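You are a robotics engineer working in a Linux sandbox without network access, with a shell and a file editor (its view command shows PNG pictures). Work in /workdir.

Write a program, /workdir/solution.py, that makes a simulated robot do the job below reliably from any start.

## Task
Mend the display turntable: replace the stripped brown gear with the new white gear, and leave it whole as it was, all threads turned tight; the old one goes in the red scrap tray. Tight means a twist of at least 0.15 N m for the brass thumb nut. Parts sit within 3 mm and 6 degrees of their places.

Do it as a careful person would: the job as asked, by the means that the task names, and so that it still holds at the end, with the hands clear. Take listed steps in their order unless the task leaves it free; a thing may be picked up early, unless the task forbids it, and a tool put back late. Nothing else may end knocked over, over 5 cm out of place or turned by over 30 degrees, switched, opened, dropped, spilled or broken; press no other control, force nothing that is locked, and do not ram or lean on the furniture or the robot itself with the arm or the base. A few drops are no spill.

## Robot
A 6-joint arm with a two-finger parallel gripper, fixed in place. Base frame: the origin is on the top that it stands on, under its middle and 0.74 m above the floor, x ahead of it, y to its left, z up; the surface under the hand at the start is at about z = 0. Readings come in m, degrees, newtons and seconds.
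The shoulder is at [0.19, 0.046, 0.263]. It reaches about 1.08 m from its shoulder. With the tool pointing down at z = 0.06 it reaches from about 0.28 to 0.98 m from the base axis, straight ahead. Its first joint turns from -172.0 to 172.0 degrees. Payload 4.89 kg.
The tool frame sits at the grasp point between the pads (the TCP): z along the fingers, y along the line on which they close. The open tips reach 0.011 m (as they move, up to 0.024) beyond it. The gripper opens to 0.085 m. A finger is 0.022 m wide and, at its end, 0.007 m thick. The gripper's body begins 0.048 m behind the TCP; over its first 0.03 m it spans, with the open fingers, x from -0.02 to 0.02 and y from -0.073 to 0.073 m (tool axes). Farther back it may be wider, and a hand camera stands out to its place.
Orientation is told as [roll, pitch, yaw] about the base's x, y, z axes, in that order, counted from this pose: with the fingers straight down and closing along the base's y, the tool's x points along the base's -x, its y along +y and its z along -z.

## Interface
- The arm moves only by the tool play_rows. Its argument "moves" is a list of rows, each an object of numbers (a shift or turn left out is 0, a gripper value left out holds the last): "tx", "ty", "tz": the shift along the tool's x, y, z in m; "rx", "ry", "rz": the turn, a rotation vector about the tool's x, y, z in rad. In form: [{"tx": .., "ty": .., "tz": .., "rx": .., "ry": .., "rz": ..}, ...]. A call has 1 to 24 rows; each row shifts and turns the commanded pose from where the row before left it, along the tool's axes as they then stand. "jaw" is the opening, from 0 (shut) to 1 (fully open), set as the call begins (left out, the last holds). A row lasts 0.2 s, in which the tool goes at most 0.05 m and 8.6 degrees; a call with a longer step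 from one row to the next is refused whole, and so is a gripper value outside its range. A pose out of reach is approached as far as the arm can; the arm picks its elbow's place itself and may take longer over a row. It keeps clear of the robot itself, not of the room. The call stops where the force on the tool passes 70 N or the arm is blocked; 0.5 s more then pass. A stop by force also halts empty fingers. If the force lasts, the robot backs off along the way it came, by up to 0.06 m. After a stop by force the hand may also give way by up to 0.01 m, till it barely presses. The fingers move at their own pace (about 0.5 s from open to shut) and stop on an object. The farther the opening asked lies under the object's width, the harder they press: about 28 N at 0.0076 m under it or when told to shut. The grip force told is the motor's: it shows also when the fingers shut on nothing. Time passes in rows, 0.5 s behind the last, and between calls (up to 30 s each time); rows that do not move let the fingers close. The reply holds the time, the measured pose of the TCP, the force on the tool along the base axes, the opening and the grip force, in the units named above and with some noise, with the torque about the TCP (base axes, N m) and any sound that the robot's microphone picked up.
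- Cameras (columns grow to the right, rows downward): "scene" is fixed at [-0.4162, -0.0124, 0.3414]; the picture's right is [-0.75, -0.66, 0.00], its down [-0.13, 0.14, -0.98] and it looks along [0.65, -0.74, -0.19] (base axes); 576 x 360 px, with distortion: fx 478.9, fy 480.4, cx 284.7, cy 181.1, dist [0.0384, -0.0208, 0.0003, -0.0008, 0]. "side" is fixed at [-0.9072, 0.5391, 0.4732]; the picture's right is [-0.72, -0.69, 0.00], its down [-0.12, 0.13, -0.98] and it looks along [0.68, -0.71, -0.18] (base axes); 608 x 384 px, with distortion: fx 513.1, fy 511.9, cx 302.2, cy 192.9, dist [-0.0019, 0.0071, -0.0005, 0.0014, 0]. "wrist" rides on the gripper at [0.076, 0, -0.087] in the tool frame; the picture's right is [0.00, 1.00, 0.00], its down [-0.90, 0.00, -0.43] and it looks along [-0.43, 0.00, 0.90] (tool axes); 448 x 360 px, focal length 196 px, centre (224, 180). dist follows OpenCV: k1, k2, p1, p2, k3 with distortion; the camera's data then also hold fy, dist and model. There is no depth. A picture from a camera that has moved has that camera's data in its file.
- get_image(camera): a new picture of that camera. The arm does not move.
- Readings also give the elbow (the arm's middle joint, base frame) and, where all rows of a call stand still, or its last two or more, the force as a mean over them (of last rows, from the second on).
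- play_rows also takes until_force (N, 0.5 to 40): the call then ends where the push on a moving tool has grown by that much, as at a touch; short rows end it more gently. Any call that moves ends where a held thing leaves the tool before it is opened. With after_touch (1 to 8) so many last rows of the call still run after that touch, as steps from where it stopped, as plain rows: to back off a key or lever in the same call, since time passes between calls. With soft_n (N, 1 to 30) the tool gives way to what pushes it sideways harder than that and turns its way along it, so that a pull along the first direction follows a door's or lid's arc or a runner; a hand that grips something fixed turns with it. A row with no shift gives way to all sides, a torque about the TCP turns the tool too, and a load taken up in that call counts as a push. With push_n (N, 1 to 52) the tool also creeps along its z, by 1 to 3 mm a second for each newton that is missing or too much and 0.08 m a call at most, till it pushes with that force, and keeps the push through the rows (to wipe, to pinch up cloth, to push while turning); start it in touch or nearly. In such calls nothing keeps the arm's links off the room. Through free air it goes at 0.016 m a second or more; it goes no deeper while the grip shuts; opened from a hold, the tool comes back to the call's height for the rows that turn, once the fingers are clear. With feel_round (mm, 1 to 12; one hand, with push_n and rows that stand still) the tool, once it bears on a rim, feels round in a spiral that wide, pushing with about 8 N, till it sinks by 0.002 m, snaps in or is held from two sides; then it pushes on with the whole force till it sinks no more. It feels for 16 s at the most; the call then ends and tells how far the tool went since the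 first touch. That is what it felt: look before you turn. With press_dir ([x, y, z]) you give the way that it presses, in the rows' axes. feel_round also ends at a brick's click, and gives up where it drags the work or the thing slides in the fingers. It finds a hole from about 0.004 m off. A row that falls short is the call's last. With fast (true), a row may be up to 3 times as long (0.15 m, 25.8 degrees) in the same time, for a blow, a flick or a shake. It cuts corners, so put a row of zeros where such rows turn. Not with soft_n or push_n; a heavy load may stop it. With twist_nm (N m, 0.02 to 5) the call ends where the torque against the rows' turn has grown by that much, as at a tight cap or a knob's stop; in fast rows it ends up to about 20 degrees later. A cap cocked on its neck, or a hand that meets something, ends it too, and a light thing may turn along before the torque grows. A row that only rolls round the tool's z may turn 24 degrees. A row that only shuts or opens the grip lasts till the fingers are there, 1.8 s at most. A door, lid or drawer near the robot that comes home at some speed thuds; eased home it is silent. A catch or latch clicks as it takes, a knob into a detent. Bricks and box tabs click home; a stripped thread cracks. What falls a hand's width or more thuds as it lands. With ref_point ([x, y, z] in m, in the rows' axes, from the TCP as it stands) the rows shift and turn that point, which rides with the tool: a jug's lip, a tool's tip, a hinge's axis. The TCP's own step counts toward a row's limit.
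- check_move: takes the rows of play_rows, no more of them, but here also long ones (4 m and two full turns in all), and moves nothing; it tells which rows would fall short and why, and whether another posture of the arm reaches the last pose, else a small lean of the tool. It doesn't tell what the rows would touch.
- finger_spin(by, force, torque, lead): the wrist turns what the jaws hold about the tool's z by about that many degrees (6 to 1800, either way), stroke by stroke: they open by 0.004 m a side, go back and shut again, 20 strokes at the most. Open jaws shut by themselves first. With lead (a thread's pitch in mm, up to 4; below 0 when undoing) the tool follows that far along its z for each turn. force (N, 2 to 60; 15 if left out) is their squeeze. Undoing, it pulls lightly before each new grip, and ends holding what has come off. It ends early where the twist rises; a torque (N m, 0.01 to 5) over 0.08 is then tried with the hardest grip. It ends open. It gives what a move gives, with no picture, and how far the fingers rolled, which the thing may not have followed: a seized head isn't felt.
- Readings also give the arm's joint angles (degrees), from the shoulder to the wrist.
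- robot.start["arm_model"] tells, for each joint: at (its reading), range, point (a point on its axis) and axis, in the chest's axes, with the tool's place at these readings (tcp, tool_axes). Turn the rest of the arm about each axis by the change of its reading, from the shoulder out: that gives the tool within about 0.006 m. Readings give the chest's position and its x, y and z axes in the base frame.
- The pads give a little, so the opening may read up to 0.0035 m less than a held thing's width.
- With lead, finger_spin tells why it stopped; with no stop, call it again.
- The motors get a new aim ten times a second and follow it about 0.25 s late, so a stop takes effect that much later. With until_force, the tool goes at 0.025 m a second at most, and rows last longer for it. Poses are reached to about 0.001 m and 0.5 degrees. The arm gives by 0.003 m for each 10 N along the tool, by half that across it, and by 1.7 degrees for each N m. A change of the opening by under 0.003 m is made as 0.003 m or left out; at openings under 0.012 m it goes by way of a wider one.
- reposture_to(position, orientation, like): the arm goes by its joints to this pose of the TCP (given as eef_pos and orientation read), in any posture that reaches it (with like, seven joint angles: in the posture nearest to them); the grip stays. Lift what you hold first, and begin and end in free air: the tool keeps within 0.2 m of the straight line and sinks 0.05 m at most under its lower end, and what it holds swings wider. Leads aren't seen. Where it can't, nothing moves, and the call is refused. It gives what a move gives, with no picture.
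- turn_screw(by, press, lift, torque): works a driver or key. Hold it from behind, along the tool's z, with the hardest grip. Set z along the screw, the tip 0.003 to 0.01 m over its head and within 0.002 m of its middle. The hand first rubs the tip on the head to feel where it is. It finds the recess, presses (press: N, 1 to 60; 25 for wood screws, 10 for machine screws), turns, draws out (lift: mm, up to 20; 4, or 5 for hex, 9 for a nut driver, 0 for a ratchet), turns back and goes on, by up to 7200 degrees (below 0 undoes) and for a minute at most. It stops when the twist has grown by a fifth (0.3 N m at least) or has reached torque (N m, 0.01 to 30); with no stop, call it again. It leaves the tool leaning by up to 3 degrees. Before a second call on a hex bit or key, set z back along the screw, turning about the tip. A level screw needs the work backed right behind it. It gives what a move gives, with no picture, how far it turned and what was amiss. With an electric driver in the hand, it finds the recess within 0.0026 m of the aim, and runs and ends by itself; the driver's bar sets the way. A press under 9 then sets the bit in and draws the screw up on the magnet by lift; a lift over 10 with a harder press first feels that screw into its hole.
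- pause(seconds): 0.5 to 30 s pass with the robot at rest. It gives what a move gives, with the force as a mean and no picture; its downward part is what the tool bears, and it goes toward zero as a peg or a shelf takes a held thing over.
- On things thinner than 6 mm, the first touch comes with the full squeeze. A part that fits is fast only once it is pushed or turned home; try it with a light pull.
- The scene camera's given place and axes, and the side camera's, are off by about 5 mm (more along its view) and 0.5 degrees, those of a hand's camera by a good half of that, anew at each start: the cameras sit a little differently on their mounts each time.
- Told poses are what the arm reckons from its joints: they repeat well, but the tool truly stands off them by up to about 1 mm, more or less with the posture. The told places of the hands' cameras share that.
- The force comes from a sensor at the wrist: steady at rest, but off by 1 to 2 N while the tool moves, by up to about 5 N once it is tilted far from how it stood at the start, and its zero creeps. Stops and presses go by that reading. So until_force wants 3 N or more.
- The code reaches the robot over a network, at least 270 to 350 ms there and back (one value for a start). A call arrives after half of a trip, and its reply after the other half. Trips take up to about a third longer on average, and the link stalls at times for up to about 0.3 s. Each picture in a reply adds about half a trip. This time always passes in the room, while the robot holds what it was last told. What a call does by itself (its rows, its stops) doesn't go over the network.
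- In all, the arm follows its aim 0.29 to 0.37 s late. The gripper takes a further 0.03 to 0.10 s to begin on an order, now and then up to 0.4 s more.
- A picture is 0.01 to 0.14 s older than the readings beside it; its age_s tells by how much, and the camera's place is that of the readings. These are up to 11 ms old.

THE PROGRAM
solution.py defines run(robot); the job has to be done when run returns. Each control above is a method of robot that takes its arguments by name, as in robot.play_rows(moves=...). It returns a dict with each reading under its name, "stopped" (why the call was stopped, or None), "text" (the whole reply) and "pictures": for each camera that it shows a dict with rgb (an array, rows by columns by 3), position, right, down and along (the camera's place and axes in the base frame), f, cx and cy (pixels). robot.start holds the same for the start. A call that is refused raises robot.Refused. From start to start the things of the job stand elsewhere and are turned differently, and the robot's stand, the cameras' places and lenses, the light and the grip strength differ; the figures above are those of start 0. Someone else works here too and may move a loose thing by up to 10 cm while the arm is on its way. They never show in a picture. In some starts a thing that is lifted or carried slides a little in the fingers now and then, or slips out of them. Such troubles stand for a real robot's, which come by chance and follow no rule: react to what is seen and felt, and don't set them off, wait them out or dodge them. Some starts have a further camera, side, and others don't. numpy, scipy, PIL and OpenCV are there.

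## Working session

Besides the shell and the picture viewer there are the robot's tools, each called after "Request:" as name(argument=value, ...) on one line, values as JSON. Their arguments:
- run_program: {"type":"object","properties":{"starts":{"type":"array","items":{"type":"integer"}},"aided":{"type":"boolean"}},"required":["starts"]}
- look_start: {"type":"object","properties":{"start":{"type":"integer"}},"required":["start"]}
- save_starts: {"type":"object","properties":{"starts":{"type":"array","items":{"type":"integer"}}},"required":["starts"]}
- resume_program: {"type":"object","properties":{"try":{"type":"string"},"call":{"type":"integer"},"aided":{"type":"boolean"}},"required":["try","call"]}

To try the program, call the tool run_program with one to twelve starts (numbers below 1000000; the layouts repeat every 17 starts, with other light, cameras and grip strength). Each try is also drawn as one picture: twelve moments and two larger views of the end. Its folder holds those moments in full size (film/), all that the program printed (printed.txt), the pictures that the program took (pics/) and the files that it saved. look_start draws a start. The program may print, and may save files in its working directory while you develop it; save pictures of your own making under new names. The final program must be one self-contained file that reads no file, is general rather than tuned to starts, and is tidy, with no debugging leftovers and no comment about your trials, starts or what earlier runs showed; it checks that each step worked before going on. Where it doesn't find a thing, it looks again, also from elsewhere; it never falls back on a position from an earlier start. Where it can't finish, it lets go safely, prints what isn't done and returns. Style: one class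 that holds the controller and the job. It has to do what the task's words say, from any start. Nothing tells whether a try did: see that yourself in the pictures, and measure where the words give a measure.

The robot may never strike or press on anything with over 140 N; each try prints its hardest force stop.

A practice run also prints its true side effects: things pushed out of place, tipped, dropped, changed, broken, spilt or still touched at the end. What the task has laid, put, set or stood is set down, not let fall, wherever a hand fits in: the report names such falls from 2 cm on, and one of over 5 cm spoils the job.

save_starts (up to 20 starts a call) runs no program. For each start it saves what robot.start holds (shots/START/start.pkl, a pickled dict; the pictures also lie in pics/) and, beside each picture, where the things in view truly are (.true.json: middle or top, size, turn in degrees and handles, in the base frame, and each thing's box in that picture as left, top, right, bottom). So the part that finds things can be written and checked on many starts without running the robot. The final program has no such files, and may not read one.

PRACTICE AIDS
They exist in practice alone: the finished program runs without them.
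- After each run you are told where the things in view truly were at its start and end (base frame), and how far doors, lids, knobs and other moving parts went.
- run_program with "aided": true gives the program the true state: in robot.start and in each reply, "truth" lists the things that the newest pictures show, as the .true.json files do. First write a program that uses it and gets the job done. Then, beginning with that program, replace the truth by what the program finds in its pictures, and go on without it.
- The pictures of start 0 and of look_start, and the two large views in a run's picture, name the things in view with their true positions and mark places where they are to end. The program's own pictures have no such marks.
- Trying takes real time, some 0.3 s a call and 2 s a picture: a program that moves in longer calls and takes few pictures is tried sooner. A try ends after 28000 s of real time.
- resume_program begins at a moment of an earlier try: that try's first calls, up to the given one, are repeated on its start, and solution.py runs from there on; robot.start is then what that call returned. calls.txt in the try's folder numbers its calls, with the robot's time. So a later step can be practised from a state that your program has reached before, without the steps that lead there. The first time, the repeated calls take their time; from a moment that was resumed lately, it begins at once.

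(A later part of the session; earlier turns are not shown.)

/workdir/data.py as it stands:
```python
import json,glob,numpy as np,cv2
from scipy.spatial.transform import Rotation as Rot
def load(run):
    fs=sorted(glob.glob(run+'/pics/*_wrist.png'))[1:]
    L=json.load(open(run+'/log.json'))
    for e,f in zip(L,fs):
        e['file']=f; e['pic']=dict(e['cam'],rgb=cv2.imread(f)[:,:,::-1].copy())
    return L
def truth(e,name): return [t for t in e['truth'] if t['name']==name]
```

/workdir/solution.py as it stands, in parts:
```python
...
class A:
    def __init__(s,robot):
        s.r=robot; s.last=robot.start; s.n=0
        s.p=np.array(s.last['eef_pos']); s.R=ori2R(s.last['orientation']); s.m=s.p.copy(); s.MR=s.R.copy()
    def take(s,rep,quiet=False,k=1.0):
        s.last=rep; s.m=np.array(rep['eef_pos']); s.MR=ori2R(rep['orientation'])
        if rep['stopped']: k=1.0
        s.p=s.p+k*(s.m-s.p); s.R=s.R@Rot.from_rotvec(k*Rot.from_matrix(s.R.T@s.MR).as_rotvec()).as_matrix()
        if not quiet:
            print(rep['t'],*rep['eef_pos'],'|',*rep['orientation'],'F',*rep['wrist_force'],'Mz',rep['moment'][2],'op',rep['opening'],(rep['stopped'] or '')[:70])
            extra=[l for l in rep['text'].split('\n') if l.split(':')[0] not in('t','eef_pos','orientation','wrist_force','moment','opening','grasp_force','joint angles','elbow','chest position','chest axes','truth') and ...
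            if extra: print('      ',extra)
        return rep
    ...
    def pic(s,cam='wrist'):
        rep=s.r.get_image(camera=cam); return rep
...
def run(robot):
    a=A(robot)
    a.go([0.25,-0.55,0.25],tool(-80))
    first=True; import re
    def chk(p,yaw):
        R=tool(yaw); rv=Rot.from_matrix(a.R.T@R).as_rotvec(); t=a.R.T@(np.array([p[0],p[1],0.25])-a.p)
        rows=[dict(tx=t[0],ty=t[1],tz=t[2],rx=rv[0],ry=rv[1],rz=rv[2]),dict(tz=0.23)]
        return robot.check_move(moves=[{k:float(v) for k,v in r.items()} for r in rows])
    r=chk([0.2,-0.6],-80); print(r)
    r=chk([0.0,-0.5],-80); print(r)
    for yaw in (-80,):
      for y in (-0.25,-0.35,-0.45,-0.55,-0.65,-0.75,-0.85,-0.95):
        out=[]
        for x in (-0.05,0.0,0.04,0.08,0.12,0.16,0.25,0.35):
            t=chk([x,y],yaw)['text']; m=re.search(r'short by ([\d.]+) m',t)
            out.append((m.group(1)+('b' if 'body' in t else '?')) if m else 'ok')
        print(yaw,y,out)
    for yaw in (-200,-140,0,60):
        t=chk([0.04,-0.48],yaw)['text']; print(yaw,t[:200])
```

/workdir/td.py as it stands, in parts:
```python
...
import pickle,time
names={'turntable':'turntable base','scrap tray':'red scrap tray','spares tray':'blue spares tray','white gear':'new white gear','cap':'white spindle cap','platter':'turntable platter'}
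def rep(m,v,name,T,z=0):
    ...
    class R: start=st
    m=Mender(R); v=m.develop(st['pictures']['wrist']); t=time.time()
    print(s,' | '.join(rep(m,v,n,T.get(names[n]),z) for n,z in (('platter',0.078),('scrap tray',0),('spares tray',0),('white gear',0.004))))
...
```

```bash
cd /workdir; cat > core.py <<'E'
"""Mends the display turntable: the stripped brown gear is swapped for the new white one.

Lengths are in metres, angles in degrees. A pose is (x, y, z, yaw) of a part's bottom centre.
"""
from collections import namedtuple

import cv2
import numpy as np
from scipy.ndimage import map_coordinates
from scipy.optimize import least_squares
from scipy.spatial.transform import Rotation

# An upright disc (radius r) or slab (half sides hx, hy) from z0 to z1. Its outline shows as a step
# in the colour cue, higher inside for sign 1 and spread over the width soft. Without a cue it only
# hides other outlines.
Solid = namedtuple("Solid", "x y z0 z1 r hx hy cue sign soft", defaults=(0, 0, 0, None, 1, 0))
# blob: the solid by which it is spotted. size: the radius that it takes up. width: the opening when
# it is held. grip: x and z of the TCP on it. seat: its x and z on the turntable. entry: the z of
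# its bottom where it meets the top of its pin.
Part = namedtuple("Part", "solids blob size width grip seat entry", defaults=(None,) * 4)

SPINDLE, PIN, STUD = -0.016, 0.0345, 0.0738
BASE = [Solid(0, 0, 0.0285, 0.0285, hx=0.0916, hy=0.0607, cue="light"),
        Solid(0.0348, 0.0284, 0.0285, 0.0285, 0.0141, cue="light", sign=-1),
        *[Solid(x, y, 0.0295, 0.0295, 0.0027, cue="light", sign=-1)
          for x in (-0.0836, 0.0836) for y in (-0.0528, 0.0528)],
        *[Solid(x, 0, 0.0285, 0.072, 0.005) for x in (-STUD, STUD)],
        Solid(SPINDLE, 0, 0.029, 0.037, 0.034), Solid(SPINDLE, 0, 0.037, 0.078, 0.011),
        Solid(SPINDLE, 0, 0.078, 0.107, 0.004), Solid(PIN, 0, 0.029, 0.037, 0.02)]
NUT = Part([Solid(0, 0, 0.014, 0.014, 0.0123, cue="brass"),
            Solid(0, 0, 0.014, 0.014, 0.0033, cue="brass", sign=-1), Solid(0, 0, 0, 0.014, 0.0123)],
           Solid(0, 0, 0.01, 0.01, 0.0125, cue="brass"), 0.013, 0.0248, (0, 0.028), None, 0.072)
GEAR = Part([Solid(0, 0, 0.008, 0.008, 0.0175, cue="white", soft=0.004),
             Solid(0, 0, 0.021, 0.021, 0.003, cue="light", sign=-1), Solid(0, 0, 0.008, 0.021, 0.006)],
            Solid(0, 0, 0.01, 0.01, 0.0175, cue="white"), 0.02, 0.0155, (0, 0.0345), (PIN, 0.029), 0.06)
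PARTS = {
    "cap": Part([Solid(0, 0, 0.016, 0.016, 0.009, cue="pale", soft=0.002), Solid(0, 0, 0, 0.017, 0.01)],
                Solid(0, 0, 0.014, 0.014, 0.009, cue="white"),
                0.01, 0.0193, (0, 0.0255), (SPINDLE, 0.097), 0.107),
    "platter": Part([Solid(0, 0, 0.006, 0.006, 0.0617, cue="light", sign=-1),
                     Solid(0, 0, 0.018, 0.018, 0.0157, cue="light"), Solid(0, 0, 0, 0.005, 0.0645)],
                    Solid(0, 0, 0.006, 0.006, 0.0617, cue="dark"),
                    0.065, 0.031, (0, 0.032), (SPINDLE, 0.078), 0.107),
    "near nut": NUT._replace(seat=(-STUD, 0.059)),
    "far nut": NUT._replace(seat=(STUD, 0.059)),
    "bridge": Part([Solid(0, 0, 0.004, 0.008, hx=0.0882, hy=0.019, cue="red"),
                    *[Solid(x, 0, 0.008, 0.008, r, cue="red", sign=-1)
                      for x, r in ((-STUD, 0.0036), (SPINDLE, 0.0118), (PIN, 0.0031), (STUD, 0.0036))],
                    Solid(0.05, 0, 0.008, 0.02, hx=0.006, hy=0.006)],
                   Solid(0, 0, 0.007, 0.007, hx=0.088, hy=0.019, cue="red"),
                   0.09, 0.0382, (0.01, 0.024), (0, 0.051), 0.078),
    "brown gear": GEAR._replace(solids=[Solid(0, 0, 0, 0.008, 0.02), Solid(0, 0, 0.008, 0.021, 0.0075)]),
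    "white gear": GEAR,
    "turntable": Part(BASE, Solid(0, 0, 0.04, 0.04, hx=0.1, hy=0.07, cue="white"), 0.12),
    "scrap tray": Part([Solid(0, 0, 0.022, 0.022, hx=0.064, hy=0.064, cue="red")],
                       Solid(0, 0, 0.015, 0.015, hx=0.062, hy=0.062, cue="red"), 0.09),
}
TRAY_FLOOR = 0.004
PITCH = 0.001                             # of the thumb nuts' thread
TIGHT = 0.28                              # N m, well over the 0.15 asked for
CARRY, LOOKOUT = 0.155, 0.37              # TCP heights that clear the turntable, and all on the table
CELL, CELLS = 0.005, 520                  # the map of bare table, centred on the robot
DOWN = np.diag([-1.0, 1.0, -1.0])         # the tool's axes at yaw 0
UP = np.array([0.0, 0.0, 1.0])
WOOD = np.array([1.18, 1.0, 0.77])        # the table's hue in white light
MOUNT_SPREAD = np.array([0.0015, 0.0015, 0.006, 0.006, 0.006, 0.006, 0.3])


def spin(yaw):
    return Rotation.from_euler("z", yaw, degrees=True).as_matrix()


def place(pose, points):
    """Points given in a part's frame, in the robot's base frame."""
    return np.asarray(points, float) @ spin(pose[3]).T + pose[:3]


def wrap(angle):
    return (angle + 180) % 360 - 180


def apart(a, b):
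    return np.linalg.norm(np.asarray(a)[..., :2] - np.asarray(b)[..., :2], axis=-1)


def inside(solid, xy):
    """How far points lie inside a solid's footprint (negative outside)."""
    d = np.abs(xy - [solid.x, solid.y]) - [solid.hx, solid.hy]
    return solid.r - np.linalg.norm(np.maximum(d, 0), axis=-1) - np.minimum(d.max(-1), 0)


def outline(solid):
    """Points round a solid's footprint, and the outward normal at each."""
    if solid.r:
        turns = np.linspace(0, 2 * np.pi, max(16, int(solid.r * 3000)), endpoint=False)
        normals = np.c_[np.cos(turns), np.sin(turns)]
        return solid.r * normals + [solid.x, solid.y], normals
    half, points, normals = np.array([solid.hx, solid.hy]), [], []
    for normal in np.array([(1.0, 0), (-1, 0), (0, 1), (0, -1)]):
        along = np.abs(normal[::-1]) * half
        shares = np.linspace(-0.88, 0.88, int(along.sum() * 1000))
        points.append(normal * half + shares[:, None] * along)
        normals.append(np.tile(normal, (len(shares), 1)))
    return np.vstack(points) + [solid.x, solid.y], np.vstack(normals)


class Mender:
    """The controller and the job. A step that fails raises RuntimeError, and is tried again."""

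    def __init__(self, robot):
        self.robot = robot
        self.mount = np.zeros(7)   # the hand camera's shift and turn on its mount, and its glare in pixels
        self.gain = None           # white balance
        self.bare = np.zeros((CELLS, CELLS), np.uint8)
        self.base = None           # the turntable's pose
        self.fitted = ["brown gear", "bridge", "near nut", "far nut", "platter", "cap"]
        self.loose = {}            # the pose at which each loose thing was last seen
        self.held = None
        self.offset = np.zeros(3)  # of the held part from its proper grip: ahead, left and yaw
        self.read(robot.start)
        self.take_measured_as_aim()

    # ---- moving ----

    def read(self, reply):
        self.reply = reply
        self.pos = np.array(reply["eef_pos"])
        self.axes = Rotation.from_euler("xyz", reply["orientation"], degrees=True).as_matrix() @ DOWN
        self.opening = reply["opening"]

    def take_measured_as_aim(self):
        joints, yaw = self.reply["joint angles"], self.reply["orientation"][2]
        self.aim, self.aim_axes = self.pos, self.axes
        self.yaw = joints[0] - joints[-1] + wrap(yaw - joints[0] + joints[-1])

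    @staticmethod
    def facing(point):
        """The yaw at which the wrist is in the middle of its range over a point."""
        return np.degrees(np.arctan2(point[1], point[0])) - 15

    def unwrap(self, yaw, point):
        return self.facing(point) + wrap(yaw - self.facing(point))

    def rows(self, start, axes, to, goal_axes, count):
        """Equal rows from one pose to another."""
        turn = Rotation.from_matrix(axes.T @ goal_axes).as_rotvec() / count
        shifts = [(axes @ Rotation.from_rotvec(i * turn).as_matrix()).T @ (to - start) / count for i in range(count)]
        return [dict(zip(("tx", "ty", "tz", "rx", "ry", "rz"), map(float, (*shift, *turn)))) for shift in shifts]

    def play(self, rows, **how):
        """Plays rows and gives why they stopped early, if they did."""
        for first in range(0, len(rows), 24):
            self.read(self.robot.play_rows(moves=rows[first:first + 24], **how))
            if self.reply["stopped"]:
                break
        if self.held and self.opening < PARTS[self.held].width - 0.005 or "left the tool" in self.reply["text"]:
            self.take_measured_as_aim()
            name, self.held = self.held, None
            raise RuntimeError(f"the {name} slipped out of the fingers")
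        return self.reply["stopped"]

    def move(self, to, yaw=None, lean=(0, 0, 0), step=0.04, trust=0.25, must=True, **how):
        """Moves in a straight line, fingers down but for the lean; gives whether until_force stopped it.

        Rows start from the commanded pose, which is tracked and drawn toward the measured one by trust.
        """
        to, yaw = np.array(to, float), self.yaw if yaw is None else yaw
        goal_axes = Rotation.from_rotvec(lean, degrees=True).as_matrix() @ spin(yaw) @ DOWN
        if abs(yaw - self.yaw) > 150:
            self.move((self.aim + to) / 2, (self.yaw + yaw) / 2, lean, step, trust, must, **how)
        start = self.aim
        angle = np.degrees(Rotation.from_matrix(self.aim_axes.T @ goal_axes).magnitude())
        count = int(max(np.linalg.norm(to - start) / step, angle / 8)) + 1
        stopped = self.play(self.rows(start, self.aim_axes, to, goal_axes, count), **how)
        self.aim, self.aim_axes, self.yaw = to, goal_axes, yaw
        if stopped and "as much as was asked" in stopped:
            self.aim = start + (to - start) * ((self.pos - start) @ (to - start)) / ((to - start) @ (to - start))
            return True
        if stopped or np.linalg.norm(self.pos - to) > 0.006:
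            self.take_measured_as_aim()
            if must or stopped and "reach" not in stopped:
                raise RuntimeError(f"the arm did not get to {to.round(3)}: {stopped or 'out of reach'}")
        else:
            error = Rotation.from_matrix(goal_axes.T @ self.axes).as_rotvec()
            self.aim = to + trust * (self.pos - to)
            self.aim_axes = goal_axes @ Rotation.from_rotvec(trust * error).as_matrix()
        return False

    def level(self, z, **how):
        """Moves straight up or down."""
        return self.move((*self.aim[:2], z), **{"trust": 0, **how})

    def feel(self, z, force=4.0, step=0.002, **how):
        """Moves up or down until something is touched; gives whether it was."""
        return self.level(z, step=step, until_force=force, **how)

    def travel(self, to, yaw, z=CARRY, **how):
        """Goes over a point at height z, rising clear of the turntable first."""
        clear = max(CARRY, min(z, self.aim[2]))
        if self.aim[2] < clear - 0.01:
            self.level(clear)
        self.move((*to[:2], max(z, CARRY)), yaw, **how)
        if z < CARRY:
            self.move((*to[:2], z), **how)

    def settle(self, to):
        """Takes out what the joints' friction leaves between the measured place and the wanted one."""
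        for _ in range(3):
            if apart(to, self.pos) < 0.00025:
                break
            self.move(self.aim + np.append(to[:2] - self.pos[:2], 0), trust=0)

    def jaws(self, opening):
        self.play([{}], jaw=min(opening / 0.085, 1.0))

    def reaches(self, points, yaw, lean=(0, 0, 0)):
        axes = Rotation.from_rotvec(lean, degrees=True).as_matrix() @ spin(yaw) @ DOWN
        rows = self.rows(self.aim, self.aim_axes, np.array(points[0]), axes, 1)
        for start, to in zip(points, points[1:]):
            rows += self.rows(np.array(start), axes, np.array(to), axes, 1)
        return "short by" not in self.robot.check_move(moves=rows)["text"]

    # ---- seeing ----

    def look(self):
        return self.develop(self.robot.get_image(camera="wrist")["pictures"]["wrist"])

    def develop(self, picture):
        """A view: the picture's camera and colour cues, and the pixels that the hand leaves free."""
        rgb = picture["rgb"].astype(np.float32)
        if self.gain is None:
            hue = rgb / (rgb[..., 1:2] + 1)
            wood = (np.abs(hue - WOOD) < (0.2, 0.1, 0.1)).all(-1) & (hue[..., 0] > 1.1)
            wood &= (rgb[..., 1] > 90) & (rgb[..., 0] < 245)
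            self.gain = WOOD / np.median(hue[wood], axis=0) if wood.sum() > 2000 else np.ones(3)
        r, g, b = cv2.split(cv2.GaussianBlur(rgb * self.gain.astype(np.float32), (0, 0), 0.6))
        light = (r + g + b) / 3
        white = np.minimum((b - 0.62 * r) / 0.38, (r - 0.6 * b) / 0.4)
        view = dict(picture, light=light, white=white, pale=(light + white) / 2, red=r - 2 * g + b,
                    brass=1.6 * g - 0.5 * r - 1.3 * b, dark=white * np.clip((170 - light) / 60, 0, 1),
                    wood=(r > 1.07 * g) & (r < 1.4 * g) & (b > 0.55 * g) & (b < 0.86 * g) & (g > 25),
                    blue=b - r > 0.35 * light, free=np.ones(light.shape, np.float32))
        inner, tip = self.opening / 2, 0.025 - 1.8 * self.opening ** 2
        for side in (-1, 1):
            pad = [(x, side * y, z) for x in (-0.011, 0.011) for y in (inner, inner + 0.008) for z in (tip, tip - 0.038)]
            joint = [(x, side * y, tip - z) for x in (-0.012, 0.012) for y in (inner + 0.002, inner + 0.02)
                     for z in (0.034, 0.05)]
            body = [(x, side * y, -0.055) for x in (-0.018, 0.018) for y in (-0.01, 0.068)]
            for corners in (pad, pad[1::2] + joint, joint + body[1::2], body):
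                self.blank(view, np.array(corners) @ self.axes.T + self.pos)
        view["free"][297:] = 0
        return view

    def blank(self, view, corners):
        hull = cv2.convexHull(self.project(view, corners).round().astype(np.int32))
        cv2.fillConvexPoly(view["free"], hull, 0)
        cv2.polylines(view["free"], [hull], True, 0, 3)

    def past_held(self, view):
        """The view without the pixels that the held part may hide."""
        view = dict(view, free=view["free"].copy())
        for solid in PARTS[self.held].solids if self.held else []:
            xy, normals = outline(solid._replace(r=solid.r + 0.004))
            self.blank(view, place(self.in_hand(), [(*p, z) for p in xy for z in (solid.z0 - 0.003, solid.z1)]))
        return view

    def camera(self, view):
        axes = np.array([view["right"], view["down"], view["along"]]).T
        return view["position"] + axes @ self.mount[:3], axes @ Rotation.from_rotvec(self.mount[3:6]).as_matrix()

    def project(self, view, points):
        eye, axes = self.camera(view)
        q = (points - eye) @ axes
        return view["f"] * q[..., :2] / np.maximum(q[..., 2:], 1e-3) + (view["cx"] - 0.5, view["cy"] - 0.5)

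    @staticmethod
    def sample(image, pixels):
        return map_coordinates(image, [pixels[..., 1], pixels[..., 0]], order=1)

    def edges(self, view, solids, pose, reach):
        """Seeks the solids' visible outlines within reach pixels of where the pose puts them.

        Gives a row per outline point: the point, its pixel as found, the edge's normal, a weight
        (0 where no edge shows) and the side to which glare shifts it.
        """
        eye = (self.camera(view)[0] - pose[:3]) @ spin(pose[3])
        offsets = np.arange(-reach - 0.25, reach + 0.3, 0.25)
        rows = [np.zeros((0, 9))]
        for solid in (s for s in solids if s.cue):
            xy, normals = outline(solid)
            z = np.where(((eye[:2] - xy) * normals).sum(1) > 0, solid.z0, solid.z1)
            points = np.c_[xy, z]
            pixels = self.project(view, place(pose, points))
            seen = self.sample(view["free"], pixels) > 0.99
            for other in solids:
                if other is not solid and other.z1 > max(other.z0, solid.z0 + 0.002):
                    rise = (np.linspace(other.z0, other.z1, 6)[:, None] - z) / (eye[2] - z)
                    seen &= ~((rise > 0) & (inside(other, xy + rise[..., None] * (eye[:2] - xy)) > -0.002)).any(0)
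            if not seen.any():
                continue
            points, normals, pixels = points[seen], normals[seen], pixels[seen]
            ahead = points + 0.001 * np.c_[-normals[:, 1], normals[:, 0], np.zeros(len(points))]
            along = self.project(view, place(pose, ahead)) - pixels
            scale = np.linalg.norm(along, axis=1)[:, None]
            across = along[:, ::-1] * (-1, 1) / scale
            soft = np.maximum(1.5, 1000 * solid.soft * scale)
            lines = np.array([(pixels + share * soft * along / scale)[:, None] + offsets[:, None] * across[:, None]
                              for share in np.linspace(-0.6, 0.6, 5)])
            inner, outer = (self.sample(view[solid.cue], lines + (side * soft * across)[:, None]).mean(0)
                            for side in (-0.5, 0.5))
            step = solid.sign * (inner - outer) / (self.sample(view["light"], lines[2]).mean(1)[:, None] + 20)
            peaks = (step[:, 1:-1] >= step[:, :-2]) & (step[:, 1:-1] >= step[:, 2:])
            best = (peaks * step[:, 1:-1] * np.exp(-0.5 * (offsets[1:-1] / reach) ** 2)).argmax(1)
            each = np.arange(len(points))
            before, top, after = (step[each, best + i] for i in range(3))
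            bend = np.minimum(before - 2 * top + after, -1e-6)
            shift = offsets[best + 1] + 0.125 * np.clip((before - after) / bend, -1, 1)
            weight = np.minimum(top / 0.3, 1) * (top > 0.06) * peaks[each, best]
            glare = np.full(len(points), solid.sign * (solid.cue == "light"))
            rows.append(np.c_[points, pixels + shift[:, None] * across, across, weight, glare])
        return np.vstack(rows)

    def fit(self, solids, pose, views, free=(0, 1, 3), reaches=(6, 3, 1.5, 1.5), calibrate=False):
        """Fits the free members of a pose, and if asked the camera's mount, to the outlines in the views.

        Gives the pose and the share of the outlines that was found in place.
        """
        pose, free = np.array(pose, float), list(free)
        start, spread = pose[free], np.array([0.02, 0.02, 0.02, 20])[free]

        def misses(found):
            return np.concatenate([((self.project(view, place(pose, e[:, :3])) - e[:, 3:5]) * e[:, 5:7]).sum(1)
                                   + self.mount[6] * e[:, 8] for view, e in zip(views, found)])

        def cost(x, found, weights):
            pose[free] = start + x[:len(free)] * spread
            if calibrate:
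                self.mount = x[len(free):] * MOUNT_SPREAD
            return np.append(misses(found) * weights, 0.3 * x)

        x = np.append(np.zeros(len(free)), self.mount / MOUNT_SPREAD if calibrate else [])
        for reach in reaches:
            found = [self.edges(view, solids, pose, reach) for view in views]
            weights = np.concatenate([e[:, 7] for e in found])
            if np.count_nonzero(weights) < 8:
                return pose, 0.0
            x = least_squares(cost, x, loss="cauchy", f_scale=0.2 * reach, max_nfev=12, args=(found, weights)).x
            cost(x, found, weights)
        return pose, float(np.mean((weights > 0) & (np.abs(misses(found)) < 0.8)))

    def solids(self, name):
        """A part's solids; for the turntable, with those of the parts that are on it."""
        solids = list(PARTS[name].solids)
        for other in self.fitted if name == "turntable" else []:
            x, z = PARTS[other].seat
            solids += [s._replace(x=s.x + x, z0=s.z0 + z, z1=s.z1 + z, cue=None if s.soft else s.cue)
                       for s in PARTS[other].solids]
        return solids

    def from_above(self, view, images, corner, count, cell, z):
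        """The images resampled on a level grid, indexed by x then y, and where the view covers it."""
        steps = np.arange(count) * cell
        grid = np.stack(np.broadcast_arrays(corner[0] + steps[:, None], corner[1] + steps, z), -1)
        pixels = self.project(view, grid).astype(np.float32)
        seen = cv2.remap(view["free"], pixels, None, cv2.INTER_NEAREST)
        return [seen * cv2.remap(i.astype(np.float32), pixels, None, cv2.INTER_LINEAR) for i in images], seen

    def spots(self, view, name, z=0.0):
        """Poses at height z, with scores, at which a patch of the part's colour and shape stands out."""
        blob = PARTS[name].blob
        eye = self.camera(view)[0]
        half = 1.4 * eye[2]
        cell = max(min(blob.r + blob.hy, 0.03) / 6, half / 250)
        corner, count = eye[:2] - half, int(2 * half / cell)
        tint = np.clip(view[blob.cue] / (view["light"] + 20), 0, 0.6) / 0.6
        ground = view["wood"] | view["blue"] | (z > TRAY_FLOOR)
        (tint, ground), seen = self.from_above(view, [tint, ground], corner, count, cell, z + blob.z0)
        gap = 0.004 + 0.05 * blob.z0 + 0.1 * blob.hy
        reach = int((blob.r + blob.hx + blob.hy / 2 + 3 * gap) / cell) + 1
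        steps = np.arange(-reach, reach + 1) * cell
        grid = np.stack(np.broadcast_arrays(steps[:, None], steps), -1)

        def mean(image, kernel):
            return cv2.filter2D(image, -1, kernel / np.float32(kernel.sum()), borderType=cv2.BORDER_CONSTANT)

        yaws, scores = np.arange(0, 1 if blob.r else 90 if blob.hx == blob.hy else 180, 6), []
        for yaw in yaws:
            depth = inside(blob, grid @ spin(yaw)[:2, :2])
            band = (depth < -gap / 2) & (depth > -2.5 * gap)
            shown = np.maximum(mean(seen, band), 0.6)
            scores.append((mean(tint, depth > 0) - mean(tint, band) / shown) * mean(ground, band) / shown)
        score, turn = np.max(scores, 0), np.argmax(scores, 0)
        peaks = np.argwhere((score == cv2.dilate(score, np.ones((reach, reach)))) & (score > 0.2))
        return [(np.array([*(corner + cell * peak), z, yaws[turn[tuple(peak)]]]), float(score[tuple(peak)]))
                for peak in sorted(peaks, key=lambda peak: -score[tuple(peak)])[:4]]

    def recognise(self, view, name, near=None):
        """The pose of a loose thing in a view, or None. Of look-alikes it is the one nearest to near."""
        part, view = PARTS[name], self.past_held(view)
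        found = []
        for spot, score in self.spots(view, name):
            if any(apart(spot, pose) < 0.015 and PARTS[other].blob != part.blob for other, pose in self.loose.items()):
                continue
            if part.size < 0.03:
                ring = place(spot, np.c_[outline(Solid(0, 0, 0, 0, part.size + 0.006))[1] * (part.size + 0.006), np.zeros(len(outline(Solid(0, 0, 0, 0, part.size + 0.006))[1]))])
                spot[2] = TRAY_FLOOR * (self.sample(view["blue"].astype(np.float32), self.project(view, ring)).mean() > 0.4)
            for turn in (0, 180) if part.blob.hx != part.blob.hy else (0,):
                pose, share = self.fit(self.solids(name), spot + (0, 0, 0, turn), [view],
                                       (0, 1) if part.blob.r else (0, 1, 3))
                if share > 0.4 and score * share > 0.24:
                    found.append((score * share - (0 if near is None else apart(pose, near)), pose))
        return max(found, key=lambda f: f[0])[1] if found else None

    def recognise_whole_turntable(self, view):
        """The turntable's pose in a view, found by its platter and the nut that shows beside it."""
        platter, yaws = PARTS["platter"], np.arange(0, 360, 3)
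        for spot, score in self.spots(view, "platter", platter.seat[1]):
            spot, share = self.fit(platter.solids, spot, [view], (0, 1))
            if score < 0.4 or share < 0.4:
                continue
            nuts = np.array([place((*spot[:2], 0, yaw), (STUD - SPINDLE + 0.004, 0, 0.073)) for yaw in yaws])
            brass = self.sample(cv2.GaussianBlur(view["brass"], (0, 0), 2) * view["free"], self.project(view, nuts))
            yaw = yaws[brass.argmax()]
            pose = np.append(place((*spot[:2], 0, yaw), (-SPINDLE, 0, 0)), yaw)
            pose, share = self.fit(self.solids("turntable"), pose, [view])
            if share > 0.5:
                return pose
        return None

    # ---- finding things and room for them ----

    def lookout(self, point, turn):
        """A view from high over a point. It adds to the map of bare table."""
        self.travel(point, self.facing(point) + turn, LOOKOUT, must=False)
        view = self.look()
        (wood,), _ = self.from_above(view, [view["wood"]], np.full(2, -CELL * CELLS / 2), CELLS, CELL, 0.0)
        near = apart(self.cells(), view["position"]) < 0.55
        self.bare |= cv2.morphologyEx(np.uint8(near & (wood > 0.5)), cv2.MORPH_OPEN, np.ones((3, 3)))
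        return view

    def lookouts(self, point):
        """Views from high over a point, and then from over the bare table round it."""
        point = np.array(point[:2])
        for turn in (90, 0, -90, 45, -45):
            yield self.lookout(point, turn)
        for angle in range(0, 360, 45):
            other = point + 0.25 * spin(angle)[:2, 0]
            if self.room(other) > 0.08 and self.reaches([(*other, LOOKOUT)], self.facing(other)):
                for turn in (45, -45):
                    yield self.lookout(other, turn)

    @staticmethod
    def cells():
        steps = (np.arange(CELLS) - CELLS / 2) * CELL
        return np.stack(np.broadcast_arrays(steps[:, None], steps), -1)

    def room(self, points, without=None):
        """The distance from points to the nearest thing on the table or to its edge."""
        bare = cv2.morphologyEx(self.bare, cv2.MORPH_CLOSE, np.ones((3, 3)))
        points = np.asarray(points)[..., :2]
        index = np.clip(np.round(points / CELL + CELLS / 2).astype(int), 0, CELLS - 1)
        room = CELL * cv2.distanceTransform(bare, cv2.DIST_L2, 5)[index[..., 0], index[..., 1]]
        if self.base is not None:
            room = np.minimum(room, -inside(PARTS["turntable"].blob, (points - self.base[:2]) @ spin(self.base[3])[:2, :2]))
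        return room

    def roomy_yaw(self, point, liked):
        """The yaw nearest to the liked one at which the hand's bulk stays over bare table."""
        bulk = [(-0.07, 0, 0), (-0.1, 0, 0), (0, 0.06, 0), (0, -0.06, 0)]
        yaws = liked + np.arange(-180, 180, 15)
        yaws = yaws[np.abs(yaws - self.facing(point)) < 150]
        room = self.room(np.array([place((*point[:2], 0, yaw), bulk) for yaw in yaws]))
        return yaws[np.argmin(np.maximum(0.025 - room, 0) @ (1, 1, 0.5, 0.5) + 1e-5 * np.abs(yaws - liked))]

    def parking_spot(self, name, yaw):
        """A clear place on the table near the turntable, with reach to spare."""
        size = PARTS[name].size
        grid = self.cells()[::3, ::3].reshape(-1, 2)
        grid = grid[apart(grid, self.base) < 0.45]
        lack = np.maximum(max(size + 0.04, 0.1) - self.room(grid), 0)
        for other, pose in self.loose.items():
            if other != name:
                lack += np.maximum(size + PARTS[other].size + 0.045 - apart(grid, pose), 0)
        cost = apart(grid, self.base) + 10 * lack
        for _ in range(25):
            spot = grid[cost.argmin()]
            round_it = [(*(spot + 0.07 * spin(angle)[:2, 0]), 0.025) for angle in range(0, 360, 90)]
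            if self.reaches([(*spot, CARRY), *round_it], yaw):
                return spot
            cost[apart(grid, spot) < 0.035] = np.inf
        raise RuntimeError(f"no room to lay the {name} down")

    def inspect(self, name, guess, z, yaw):
        """Looks down at where a loose thing is thought to be; gives its pose, or None."""
        self.travel(place((*guess[:3], yaw), (0.065, 0, 0)), yaw, z, must=False)
        return self.recognise(self.look(), name, guess)

    def find(self, name, z, yaw_over):
        """Finds a loose thing: where it was last seen, or else by a search from high up."""
        def guesses():
            if name in self.loose:
                yield self.loose[name]
            for view in self.lookouts(self.loose.get(name, self.base)):
                yield self.recognise(view, name)

        for guess in guesses():
            pose = None if guess is None else self.inspect(name, guess, z, yaw_over(guess))
            if pose is not None:
                self.loose[name] = pose
                return pose
        raise RuntimeError(f"the {name} was not found")

    def survey(self):
        """Finds the turntable, maps the table round it and calibrates the hand camera on it."""
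        self.jaws(0)
        self.level(LOOKOUT)
        for view in self.lookouts(self.pos):
            guess = self.recognise_whole_turntable(view)
            if guess is not None:
                views = [self.lookout(guess, turn) for turn in (90, 0, -90)]
                self.base = self.recognise_whole_turntable(views[-1])
                if self.base is not None:
                    break
        else:
            raise RuntimeError("the turntable was not found")
        for name in ("white gear", "scrap tray"):
            for view in views:
                if (pose := self.recognise(view, name)) is not None:
                    self.loose[name] = pose
        views = views[-1:]
        self.jaws(0.085)
        for z, turn in ((0.25, -90), (0.145, -90), (0.145, 0), (0.145, 90)):
            yaw = self.facing(self.base) + turn
            self.move((*place((*self.base[:3], yaw), (0.03, 0, 0))[:2], z), yaw)
            views = views[-2:] + [self.look()]
            self.base, share = self.fit(self.solids("turntable"), self.base, views, calibrate=True)
            if share < 0.7:
                self.mount[:] = 0
                raise RuntimeError("the views of the turntable do not agree")

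    # ---- handling parts ----

    def in_hand(self):
        """The pose of the held part."""
        grip, yaw = PARTS[self.held].grip, self.reply["orientation"][2] + self.offset[2]
        return np.append(self.pos + spin(yaw) @ (self.offset[0] - grip[0], self.offset[1], -grip[1]), yaw)

    def over_seat(self, name):
        """The TCP's place with a part held in its seat, and the yaw for that."""
        part = PARTS[name]
        yaw = self.unwrap(self.base[3], self.base)
        point = (part.seat[0] + part.grip[0] - self.offset[0], -self.offset[1], part.seat[1] + part.grip[1])
        return place(self.base, point), yaw - self.offset[2]

    def hover(self, name):
        """Goes over a part's seat and measures the turntable's pose from there; gives the view."""
        for _ in range(3):
            self.travel(*self.over_seat(name))
            view = self.look()
            pose, share = self.fit(self.solids("turntable"), self.base, [self.past_held(view)])
            if share < 0.6:
                self.loose["turntable"] = self.base
                try:
                    self.base = self.find("turntable", 0.3, self.facing)
                finally:
                    del self.loose["turntable"]
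                continue
            moved, self.base = apart(pose, self.base), pose
            if moved < 0.003:
                return view
        raise RuntimeError("the turntable could not be measured")

    def grasp(self, name, point, yaw):
        """Goes down round a part and shuts the fingers on it."""
        part = PARTS[name]
        self.move((*point[:2], self.aim[2]), yaw, jaw=(part.width + 0.012) / 0.085)
        self.move(point + 0.02 * UP)
        self.settle(point)
        if self.feel(point[2], 5, 0.004) and self.pos[2] > point[2] + 0.002:
            raise RuntimeError(f"the fingers met something over the {name}")
        self.jaws(0)
        if abs(self.opening - part.width) > 0.0025:
            raise RuntimeError(f"the fingers missed the {name}")

    def let_go(self, name):
        self.held, self.offset = None, np.zeros(3)
        self.jaws(PARTS[name].width + 0.012)

    def pick_up(self, name):
        """Finds a loose part and lifts it."""
        part = PARTS[name]
        self.jaws(part.width + 0.012)

        def yaw_over(pose):
            liked = self.unwrap(self.base[3], pose)
            return self.unwrap(pose[3], pose) if name == "bridge" else self.roomy_yaw(pose, liked)

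        pose = self.find(name, CARRY, yaw_over)
        for _ in range(3):
            guess, yaw = pose, yaw_over(pose)
            pose = self.inspect(name, guess, 0.13 if name == "bridge" else 0.1, yaw)
            if pose is None or apart(pose, guess) < 0.01:
                break
        if pose is None:
            raise RuntimeError(f"the {name} is not where it was")
        self.loose[name] = pose
        self.grasp(name, place(pose, (part.grip[0], 0, part.grip[1])), yaw_over(pose) if name == "bridge" else yaw)
        self.held = name
        self.level(CARRY)

    def lay_down(self, spot, yaw, floor=0.0, lean=(0, 0, 0)):
        """Sets the held part down gently with its middle on a spot."""
        name, grip = self.held, PARTS[self.held].grip
        point = place((*spot[:2], floor, yaw), (grip[0], 0, grip[1]))
        self.travel(point, yaw, point[2] + 0.035, lean=lean)
        if not self.feel(point[2] - 0.01, step=0.003, lean=lean) or self.pos[2] > point[2] + 0.016:
            raise RuntimeError(f"no bare ground under the {name}")
        self.loose[name] = np.array([*spot[:2], floor, yaw])
        self.let_go(name)
        self.move(self.aim + 0.04 * UP, lean=lean)

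    def park(self):
        yaw = self.unwrap(self.base[3], self.base)
        self.lay_down(self.parking_spot(self.held, yaw), yaw)

    def scrap(self):
        """Sets the held gear down in the scrap tray, leaning the tool outward if that is far off."""
        tray = self.find("scrap tray", 0.22, lambda pose: self.facing(pose) + 90)
        outward = spin(self.facing(tray))[:, 0]
        yaw = self.roomy_yaw(tray, self.facing(tray) + 90)
        for shift, angle in ((0, 0), (0.02, 0), (0.02, 8), (0.02, 16), (0.02, 24), (0.025, 32)):
            spot, lean = tray[:3] - shift * outward, angle * np.cross(outward, UP)
            if self.reaches([spot + CARRY * UP, spot + 0.025 * UP], yaw, lean):
                return self.lay_down(spot - 0.03 * np.sin(np.radians(angle)) * outward, yaw, TRAY_FLOOR, lean)
        raise RuntimeError("the scrap tray is out of reach")

    def offer(self, name, depth):
        """Lowers the held part on to its pins until its bottom is at most depth over its seat."""
        part = PARTS[name]
        self.check_hold(self.hover(name))
        point, yaw = self.over_seat(name)
        self.move((*point[:2], min(CARRY, part.entry + part.grip[1] + 0.012)), yaw)
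        self.settle(point)
        for attempt in range(3):
            self.feel(point[2] - 0.002)
            if self.pos[2] < point[2] + depth:
                return point[2]
            self.play([{}] * 2, push_n=8, feel_round=3)
            self.take_measured_as_aim()
            self.level(self.aim[2] + 0.001)
        raise RuntimeError(f"the {name} does not go on")

    def check_hold(self, view):
        pass

    # ---- the thumb nuts ----

    def roll(self, centre, by, rate, opening, **how):
        """Sets the jaws, and then turns the tool about its axis at a centre; gives whether the twist stopped it."""
        axes = spin(self.yaw) @ DOWN
        count = int(np.ceil(abs(by) / rate))
        rows = [{}, {}] + self.rows(self.aim, self.aim_axes, centre, axes, 1)
        stopped = self.play(rows + [{"rz": float(-np.radians(by) / count)}] * count, jaw=opening / 0.085, **how)
        self.aim, self.aim_axes, self.yaw = centre, spin(self.yaw + by) @ DOWN, self.yaw + by
        if stopped:
            self.take_measured_as_aim()
            if "torque" not in stopped:
                raise RuntimeError(f"the hand was stopped at the nut: {stopped}")
        return bool(stopped)

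    @staticmethod
    def stroke(name):
        """Half the angle of a stroke; the bridge's tab stands close to the far nut."""
        return 30 if name == "far nut" else 60

    def unscrew(self, name, point, yaw):
        half, width = self.stroke(name), PARTS[name].width
        for turns in np.arange(1, 12 * 180 / half) * half / 180:
            self.roll(point + turns * PITCH * UP, yaw + half - self.yaw, 15, 0)
            if turns > 5:
                z = self.pos[2]
                if not self.feel(z + 0.01, 5):
                    return
            self.roll(point + turns * PITCH * UP, yaw - half - self.yaw, 20, width + 0.01)
        raise RuntimeError(f"the {name} does not come off")

    def screw_tight(self, name, point, yaw):
        half, width = self.stroke(name), PARTS[name].width
        top, turned, snug = self.pos[2] - 0.0005, 0.0, False
        self.held = None
        while turned < 12 * 360:
            start = self.yaw
            centre = np.array([*point[:2], max(top - PITCH * (turned + half) / 360, point[2] - 0.0005)])
            met = self.roll(centre, yaw - half - start, 2 if snug else 8, 0, twist_nm=TIGHT if snug else 0.1)
            turned += start - self.yaw
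            if met and snug:
                return turned
            snug = met or snug and abs(self.reply["moment"][2]) > 0.08
            self.roll(centre, yaw + half - self.yaw, 20, width + 0.01)
        raise RuntimeError(f"the {name} does not get tight")

    # ---- the job ----

    def take_off(self, name):
        part = PARTS[name]
        self.hover(name)
        point, yaw = self.over_seat(name)
        self.grasp(name, point, yaw)
        if "nut" in name:
            self.unscrew(name, point, yaw)
        self.held = name
        if self.feel(part.entry + part.grip[1] + 0.006, 16 if name == "cap" else 8, 0.003):
            raise RuntimeError(f"the {name} is stuck")
        self.fitted.remove(name)
        self.level(CARRY)
        self.scrap() if name == "brown gear" else self.park()

    def put_on(self, name):
        self.pick_up(name)
        if name == "white gear":
            seat = self.offer(name, 0.012)
            for turn in (3, 6, 9, 12, -3, -6, -9, -12):
                if self.pos[2] < seat + 0.003:
                    break
                self.move(self.aim + 0.0015 * UP, self.over_seat(name)[1] + turn, trust=0)
                self.feel(seat - 0.002)
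        elif "nut" in name:
            seat = self.offer(name, 0.009)
            self.screw_tight(name, *self.over_seat(name))
        else:
            seat = self.offer(name, 0.006)
            self.feel(seat - 0.012, 25 if name == "cap" else 8, 0.001)
        if self.pos[2] > seat + 0.0025:
            raise RuntimeError(f"the {name} is not home")
        self.let_go(name)
        del self.loose[name]
        self.fitted.append(name)
        self.feel(self.aim[2] + 0.02, 8, 0.005)

    def run(self):
        self.survey()
        for name in ("cap", "platter", "near nut", "far nut", "bridge", "brown gear"):
            self.take_off(name)
        for name in ("white gear", "bridge", "far nut", "near nut", "platter", "cap"):
            self.put_on(name)
        self.level(0.25)


def run(robot):
    Mender(robot).run()
E
cat > dev.py <<'E'


# ======== dev wrapper ========
import json, traceback, inspect as _insp
class Dev(Mender):
    def __init__(s, robot):
        s.looks=[]; s.truth=[]; s.f=open('trace.txt','w'); s.depth=0; s.ncall=0
        super().__init__(robot)
    def say(s,*a):
        print('%7.1f'%s.reply['t'],' '*s.depth,*a,file=s.f,flush=True)
    def look(s):
        rep=s.robot.get_image(camera='wrist'); pic=rep['pictures']['wrist']; s.truth=rep.get('truth',[])
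        tag='/'.join(f.function for f in _insp.stack()[1:5] if f.function not in('w','run'))
        s.looks.append(dict(tag=tag,t=s.reply['t'],p=s.reply['eef_pos'],o=s.reply['orientation'],w=s.opening,j=s.reply['joint angles'],truth=s.truth,held=s.held,fitted=list(s.fitted),step=getattr(s,'step',None),
            mount=s.mount.tolist(),gain=None if s.gain is None else s.gain.tolist(),base=None if s.base is None else s.base.tolist(),loose={k:v.tolist() for k,v in s.loose.items()},
            cam={k:(np.asarray(v).tolist()) for k,v in pic.items() if k!='rgb'}))
        s.say('look #%d'%(len(s.looks)-1),tag)
        if s.held:
            ts=[t for t in s.truth if s.held.split()[-1] in t['name'] and (s.held.split()[0] in t['name'] or 'gear' not in s.held) and 'centre' in t]
            if ts:
                t=min(ts,key=lambda t:np.linalg.norm(np.array(t['centre'])-s.pos)); h=s.in_hand()
                d=spin(h[3]).T@(np.array([*t['centre'][:2],t['foot_top_z'][0]])-h[:3]); s.say('   TRUE in hand',(d*1000).round(1),'tilt',t['tilt'],'yaw',round(wrap(t['yaw']-h[3])))
        return s.develop(pic)
    def play(s,rows,**how):
        try: return super().play(rows,**how)
        finally:
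            r=s.reply; extra=[l for l in r['text'].split('\n') if l.split(':')[0] not in('t','eef_pos','orientation','wrist_force','moment','opening','grasp_force','joint angles','elbow','chest position','chest axes','truth','stopped') and not l.startswith(('joints allow','mean force'))]
            s.say('.',len(rows),{k:round(v,3) for k,v in how.items()},*r['eef_pos'],'|',*r['orientation'],'F',*r['wrist_force'],'Mz',r['moment'][2],'op',r['opening'],(r['stopped'] or '')[:200 if 'feel_round' in how else 60],str(extra)[:300] if extra else '')
    def fit(s,solids,pose,views,*a,**k):
        p,q=super().fit(solids,pose,views,*a,**k)
        s.say('fit',len(solids),(p*[1000,1000,1000,1]).round(1),'d',((p-pose)*[1000,1000,1000,1]).round(1),'q %.2f'%q,(s.mount*[1000,1000,1000,57,57,57,1]).round(2) if k.get('calibrate') else '')
        return p,q
def _wrap(name):
    def w(s,*a,**k):
        if name in('take_off','put_on'): s.step=name+' '+a[0]
        s.say('>',name,*[x if isinstance(x,str) else np.round(x,4) for x in a if isinstance(x,(str,np.ndarray,float,int))]); s.depth+=1
        try:
            r=getattr(Mender,name)(s,*a,**k)
            if r is not None and not isinstance(r,dict): s.say('=',[ (np.round(p,3),round(q,2)) for p,q in r] if name=='spots' else np.round(r,4))
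            return r
        except RuntimeError as e:
            if not getattr(e,'told',0): e.told=1; s.say('!!!',e); print('t=%.0f'%s.reply['t'],getattr(s,'step',''),'!!!',e)
            raise
        finally: s.depth-=1
    setattr(Dev,name,w)
for _n in 'survey take_off put_on hover grasp pick_up lay_down parking_spot offer unscrew screw_tight find recognise recognise_whole_turntable spots scrap check_hold recover'.split():
    if hasattr(Mender,_n): _wrap(_n)
def run(robot):
    m=Dev(robot)
    try: m.run(); print('finished t=%.0f'%m.reply['t'])
    except Exception: print(traceback.format_exc()[-500:])
    finally:
        json.dump(m.looks,open('log.json','w')); cv2.imwrite('bare.png',m.bare*255)
E
cat > mk.sh <<'E'
#!/bin/sh
cd /workdir; cat core.py dev.py > solution.py; python3 -c "import ast;ast.parse(open('solution.py').read())"
E
chmod +x mk.sh; ./mk.sh
```

```text
(no output)
```

Request:
run_program(starts=[1,4,8], aided=true)

```text
start 1: the program ran to its end; ended at 675 s after 322 calls; force stops 0; side effects: none; picture: runs/015_start1/film.png
truly, at the start (base frame, m): turntable base middle [0.287, -0.618, 0.054], turned -132.0 degrees; large blue gear middle [0.297, -0.606, 0.053], turned -132.0 degrees; new white gear middle [0.311, -0.338, 0.014], turned -178.0 degrees; red gear bridge middle [0.287, -0.618, 0.061], turned -132.0 degrees; turntable platter middle [0.297, -0.606, 0.087], turned -132.0 degrees; brass thumb nut middle [0.336, -0.563, 0.066], turned -132.0 degrees; brass thumb nut middle [0.237, -0.673, 0.066], turned -132.0 degrees; white spindle cap middle [0.297, -0.606, 0.106], turned -132.0 degrees; stripped brown gear middle [0.265, -0.645, 0.039], turned -132.0 degrees; red scrap tray top [0.27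, -0.87, 0.004], turned -85.0 degrees; blue t-shirt middle [0.287, -0.092, 0.046], its own corners (two of the hem, then the upper outer ends) [[0.293, -0.065, 0.046], [0.195, -0.104, 0.001], [0.272, -0.067, 0.001], [0.353, -0.208, 0.001]], the middle of its top edge [0.277, -0.123, 0.008], 12% lying open; blue spares tray middle [0.339, -0.364, 0.006], turned -90.0 degrees
truly, at the end (base frame, m): turntable base middle [0.287, -0.616, 0.054], turned -132.0 degrees; large blue gear middle [0.298, -0.604, 0.053], turned -132.0 degrees; new white gear middle [0.264, -0.641, 0.039], turned 151.0 degrees; red gear bridge middle [0.287, -0.616, 0.061], turned -132.0 degrees; turntable platter middle [0.11, -0.745, 0.009], turned -132.0 degrees; brass thumb nut middle [0.08, -0.595, 0.007], turned -129.0 degrees; brass thumb nut middle [0.02, -0.64, 0.007], turned -133.0 degrees; white spindle cap middle [0.125, -0.535, 0.009], turned -132.0 degrees; stripped brown gear middle [0.27, -0.868, 0.014], turned -72.0 degrees; red scrap tray top [0.27, -0.87, 0.004], turned -85.0 degrees
t=674 put_on far nut !!! the far nut was not found
8, in w
    r=getattr(Mender,name)(s,*a,**k)
  File "solution.py", line 719, in put_on
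    self.pick_up(name)
    ~~~~~~~~~~~~^^^^^^
  File "solution.py", line 788, in w
    r=getattr(Mender,name)(s,*a,**k)
  File "solution.py", line 598, in pick_up
    pose = self.find(name, CARRY, yaw_over)
  File "solution.py", line 788, in w
    r=getattr(Mender,name)(s,*a,**k)
  File "solution.py", line 511, in find
    raise RuntimeError(f"the {name} was not found")
RuntimeError: the far nut was not found

start 4: the program ran to its end; ended at 903 s after 412 calls; force stops 0; side effects: none; picture: runs/015_start4/film.png
truly, at the start (base frame, m): turntable base middle [0.659, 0.209, 0.054], turned -2.0 degrees; large blue gear middle [0.643, 0.209, 0.053], turned -2.0 degrees; new white gear middle [0.35, 0.331, 0.014], turned -92.0 degrees; red gear bridge middle [0.659, 0.209, 0.061], turned -2.0 degrees; turntable platter middle [0.643, 0.209, 0.087], turned -2.0 degrees; brass thumb nut middle [0.585, 0.211, 0.066], turned -2.0 degrees; brass thumb nut middle [0.733, 0.206, 0.066], turned -2.0 degrees; white spindle cap middle [0.643, 0.209, 0.106], turned -2.0 degrees; stripped brown gear middle [0.694, 0.209, 0.039], turned -2.0 degrees; red scrap tray top [0.868, 0.306, 0.004], turned 10.0 degrees; blue spares tray middle [0.375, 0.309, 0.006], turned 7.0 degrees
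truly, at the end (base frame, m): turntable base middle [0.66, 0.21, 0.054], turned -2.0 degrees; large blue gear middle [0.643, 0.21, 0.053], turned -2.0 degrees; new white gear middle [0.694, 0.209, 0.039], turned -105.0 degrees; red gear bridge middle [0.66, 0.21, 0.061], turned -2.0 degrees; turntable platter middle [0.545, 0.035, 0.009], turned -2.0 degrees; brass thumb nut middle [0.74, 0.035, 0.007], turned -1.0 degrees; brass thumb nut middle [0.734, 0.208, 0.066], turned -13.0 degrees; white spindle cap middle [0.665, 0.035, 0.009], turned -2.0 degrees; stripped brown gear middle [0.866, 0.307, 0.014], turned 95.0 degrees; red scrap tray top [0.868, 0.306, 0.004], turned 10.0 degrees; red scrap tray middle [0.868, 0.306, 0.011], turned 10.0 degrees; yellow duster middle [1.126, 0.243, 0.016], its own corners [[1.093, 0.288, 0.001], [1.18, 0.353, 0.001], [1.086, 0.149, 0.005], [1.053, 0.131, 0.011]], 24% lying open
t=902 put_on near nut !!! the near nut was not found
, in w
    r=getattr(Mender,name)(s,*a,**k)
  File "solution.py", line 719, in put_on
    self.pick_up(name)
    ~~~~~~~~~~~~^^^^^^
  File "solution.py", line 788, in w
    r=getattr(Mender,name)(s,*a,**k)
  File "solution.py", line 598, in pick_up
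    pose = self.find(name, CARRY, yaw_over)
  File "solution.py", line 788, in w
    r=getattr(Mender,name)(s,*a,**k)
  File "solution.py", line 511, in find
    raise RuntimeError(f"the {name} was not found")
RuntimeError: the near nut was not found

start 8: the program ran to its end; ended at 529 s after 274 calls; force stops 0; side effects: none; picture: runs/015_start8/film.png
truly, at the start (base frame, m): turntable base middle [0.334, -0.703, 0.054], turned -71.0 degrees; large blue gear middle [0.329, -0.688, 0.053], turned -71.0 degrees; new white gear middle [0.323, -0.362, 0.014], turned -75.0 degrees; red gear bridge middle [0.334, -0.703, 0.061], turned -71.0 degrees; turntable platter middle [0.329, -0.688, 0.087], turned -71.0 degrees; brass thumb nut middle [0.31, -0.633, 0.066], turned -71.0 degrees; brass thumb nut middle [0.359, -0.773, 0.066], turned -71.0 degrees; white spindle cap middle [0.329, -0.688, 0.106], turned -71.0 degrees; stripped brown gear middle [0.347, -0.735, 0.039], turned -71.0 degrees; red scrap tray top [0.277, -0.928, 0.004], turned -102.0 degrees; blue spares tray middle [0.293, -0.372, 0.006], turned -71.0 degrees; turntable leaflet middle [0.559, -0.584, 0.133], turned -93.0 degrees
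truly, at the end (base frame, m): turntable base middle [0.334, -0.702, 0.054], turned -71.0 degrees; large blue gear middle [0.329, -0.687, 0.053], turned -71.0 degrees; new white gear middle [0.323, -0.362, 0.014], turned -75.0 degrees; red gear bridge middle [0.38, -0.505, 0.01], turned -71.0 degrees; turntable platter middle [0.126, -0.641, 0.009], turned -71.0 degrees; brass thumb nut middle [0.2, -0.534, 0.007], turned -71.0 degrees; brass thumb nut middle [0.125, -0.82, 0.007], turned -73.0 degrees; white spindle cap middle [0.171, -0.761, 0.009], turned -71.0 degrees; stripped brown gear middle [0.276, -0.903, 0.014], turned -13.0 degrees; red scrap tray top [0.277, -0.928, 0.004], turned -102.0 degrees; red scrap tray middle [0.277, -0.928, 0.011], turned -102.0 degrees; yellow duster middle [0.243, -1.176, 0.016], its own corners [[0.288, -1.143, 0.001], [0.353, -1.23, 0.001], [0.149, -1.136, 0.005], [0.131, -1.103, 0.011]], 24% lying open; turntable leaflet middle [0.559, -0.584, 0.133], turned -93.0 degrees
t=528 put_on white gear !!! the arm did not get to [ 0.275 -0.901  0.155]: out of reach
^^^^^^^^^^^^^^^^^^^^^^^^^^^^^^^^^^^^^
  File "solution.py", line 201, in travel
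    self.level(clear)
    ~~~~~~~~~~^^^^^^^
  File "solution.py", line 191, in level
    return self.move((*self.aim[:2], z), **{"trust": 0, **how})
           ~~~~~~~~~^^^^^^^^^^^^^^^^^^^^^^^^^^^^^^^^^^^^^^^^^^^
  File "solution.py", line 182, in move
    raise RuntimeError(f"the arm did not get to {to.round(3)}: {stopped or 'out of reach'}")
RuntimeError: the arm did not get to [ 0.275 -0.901  0.155]: out of reach
```

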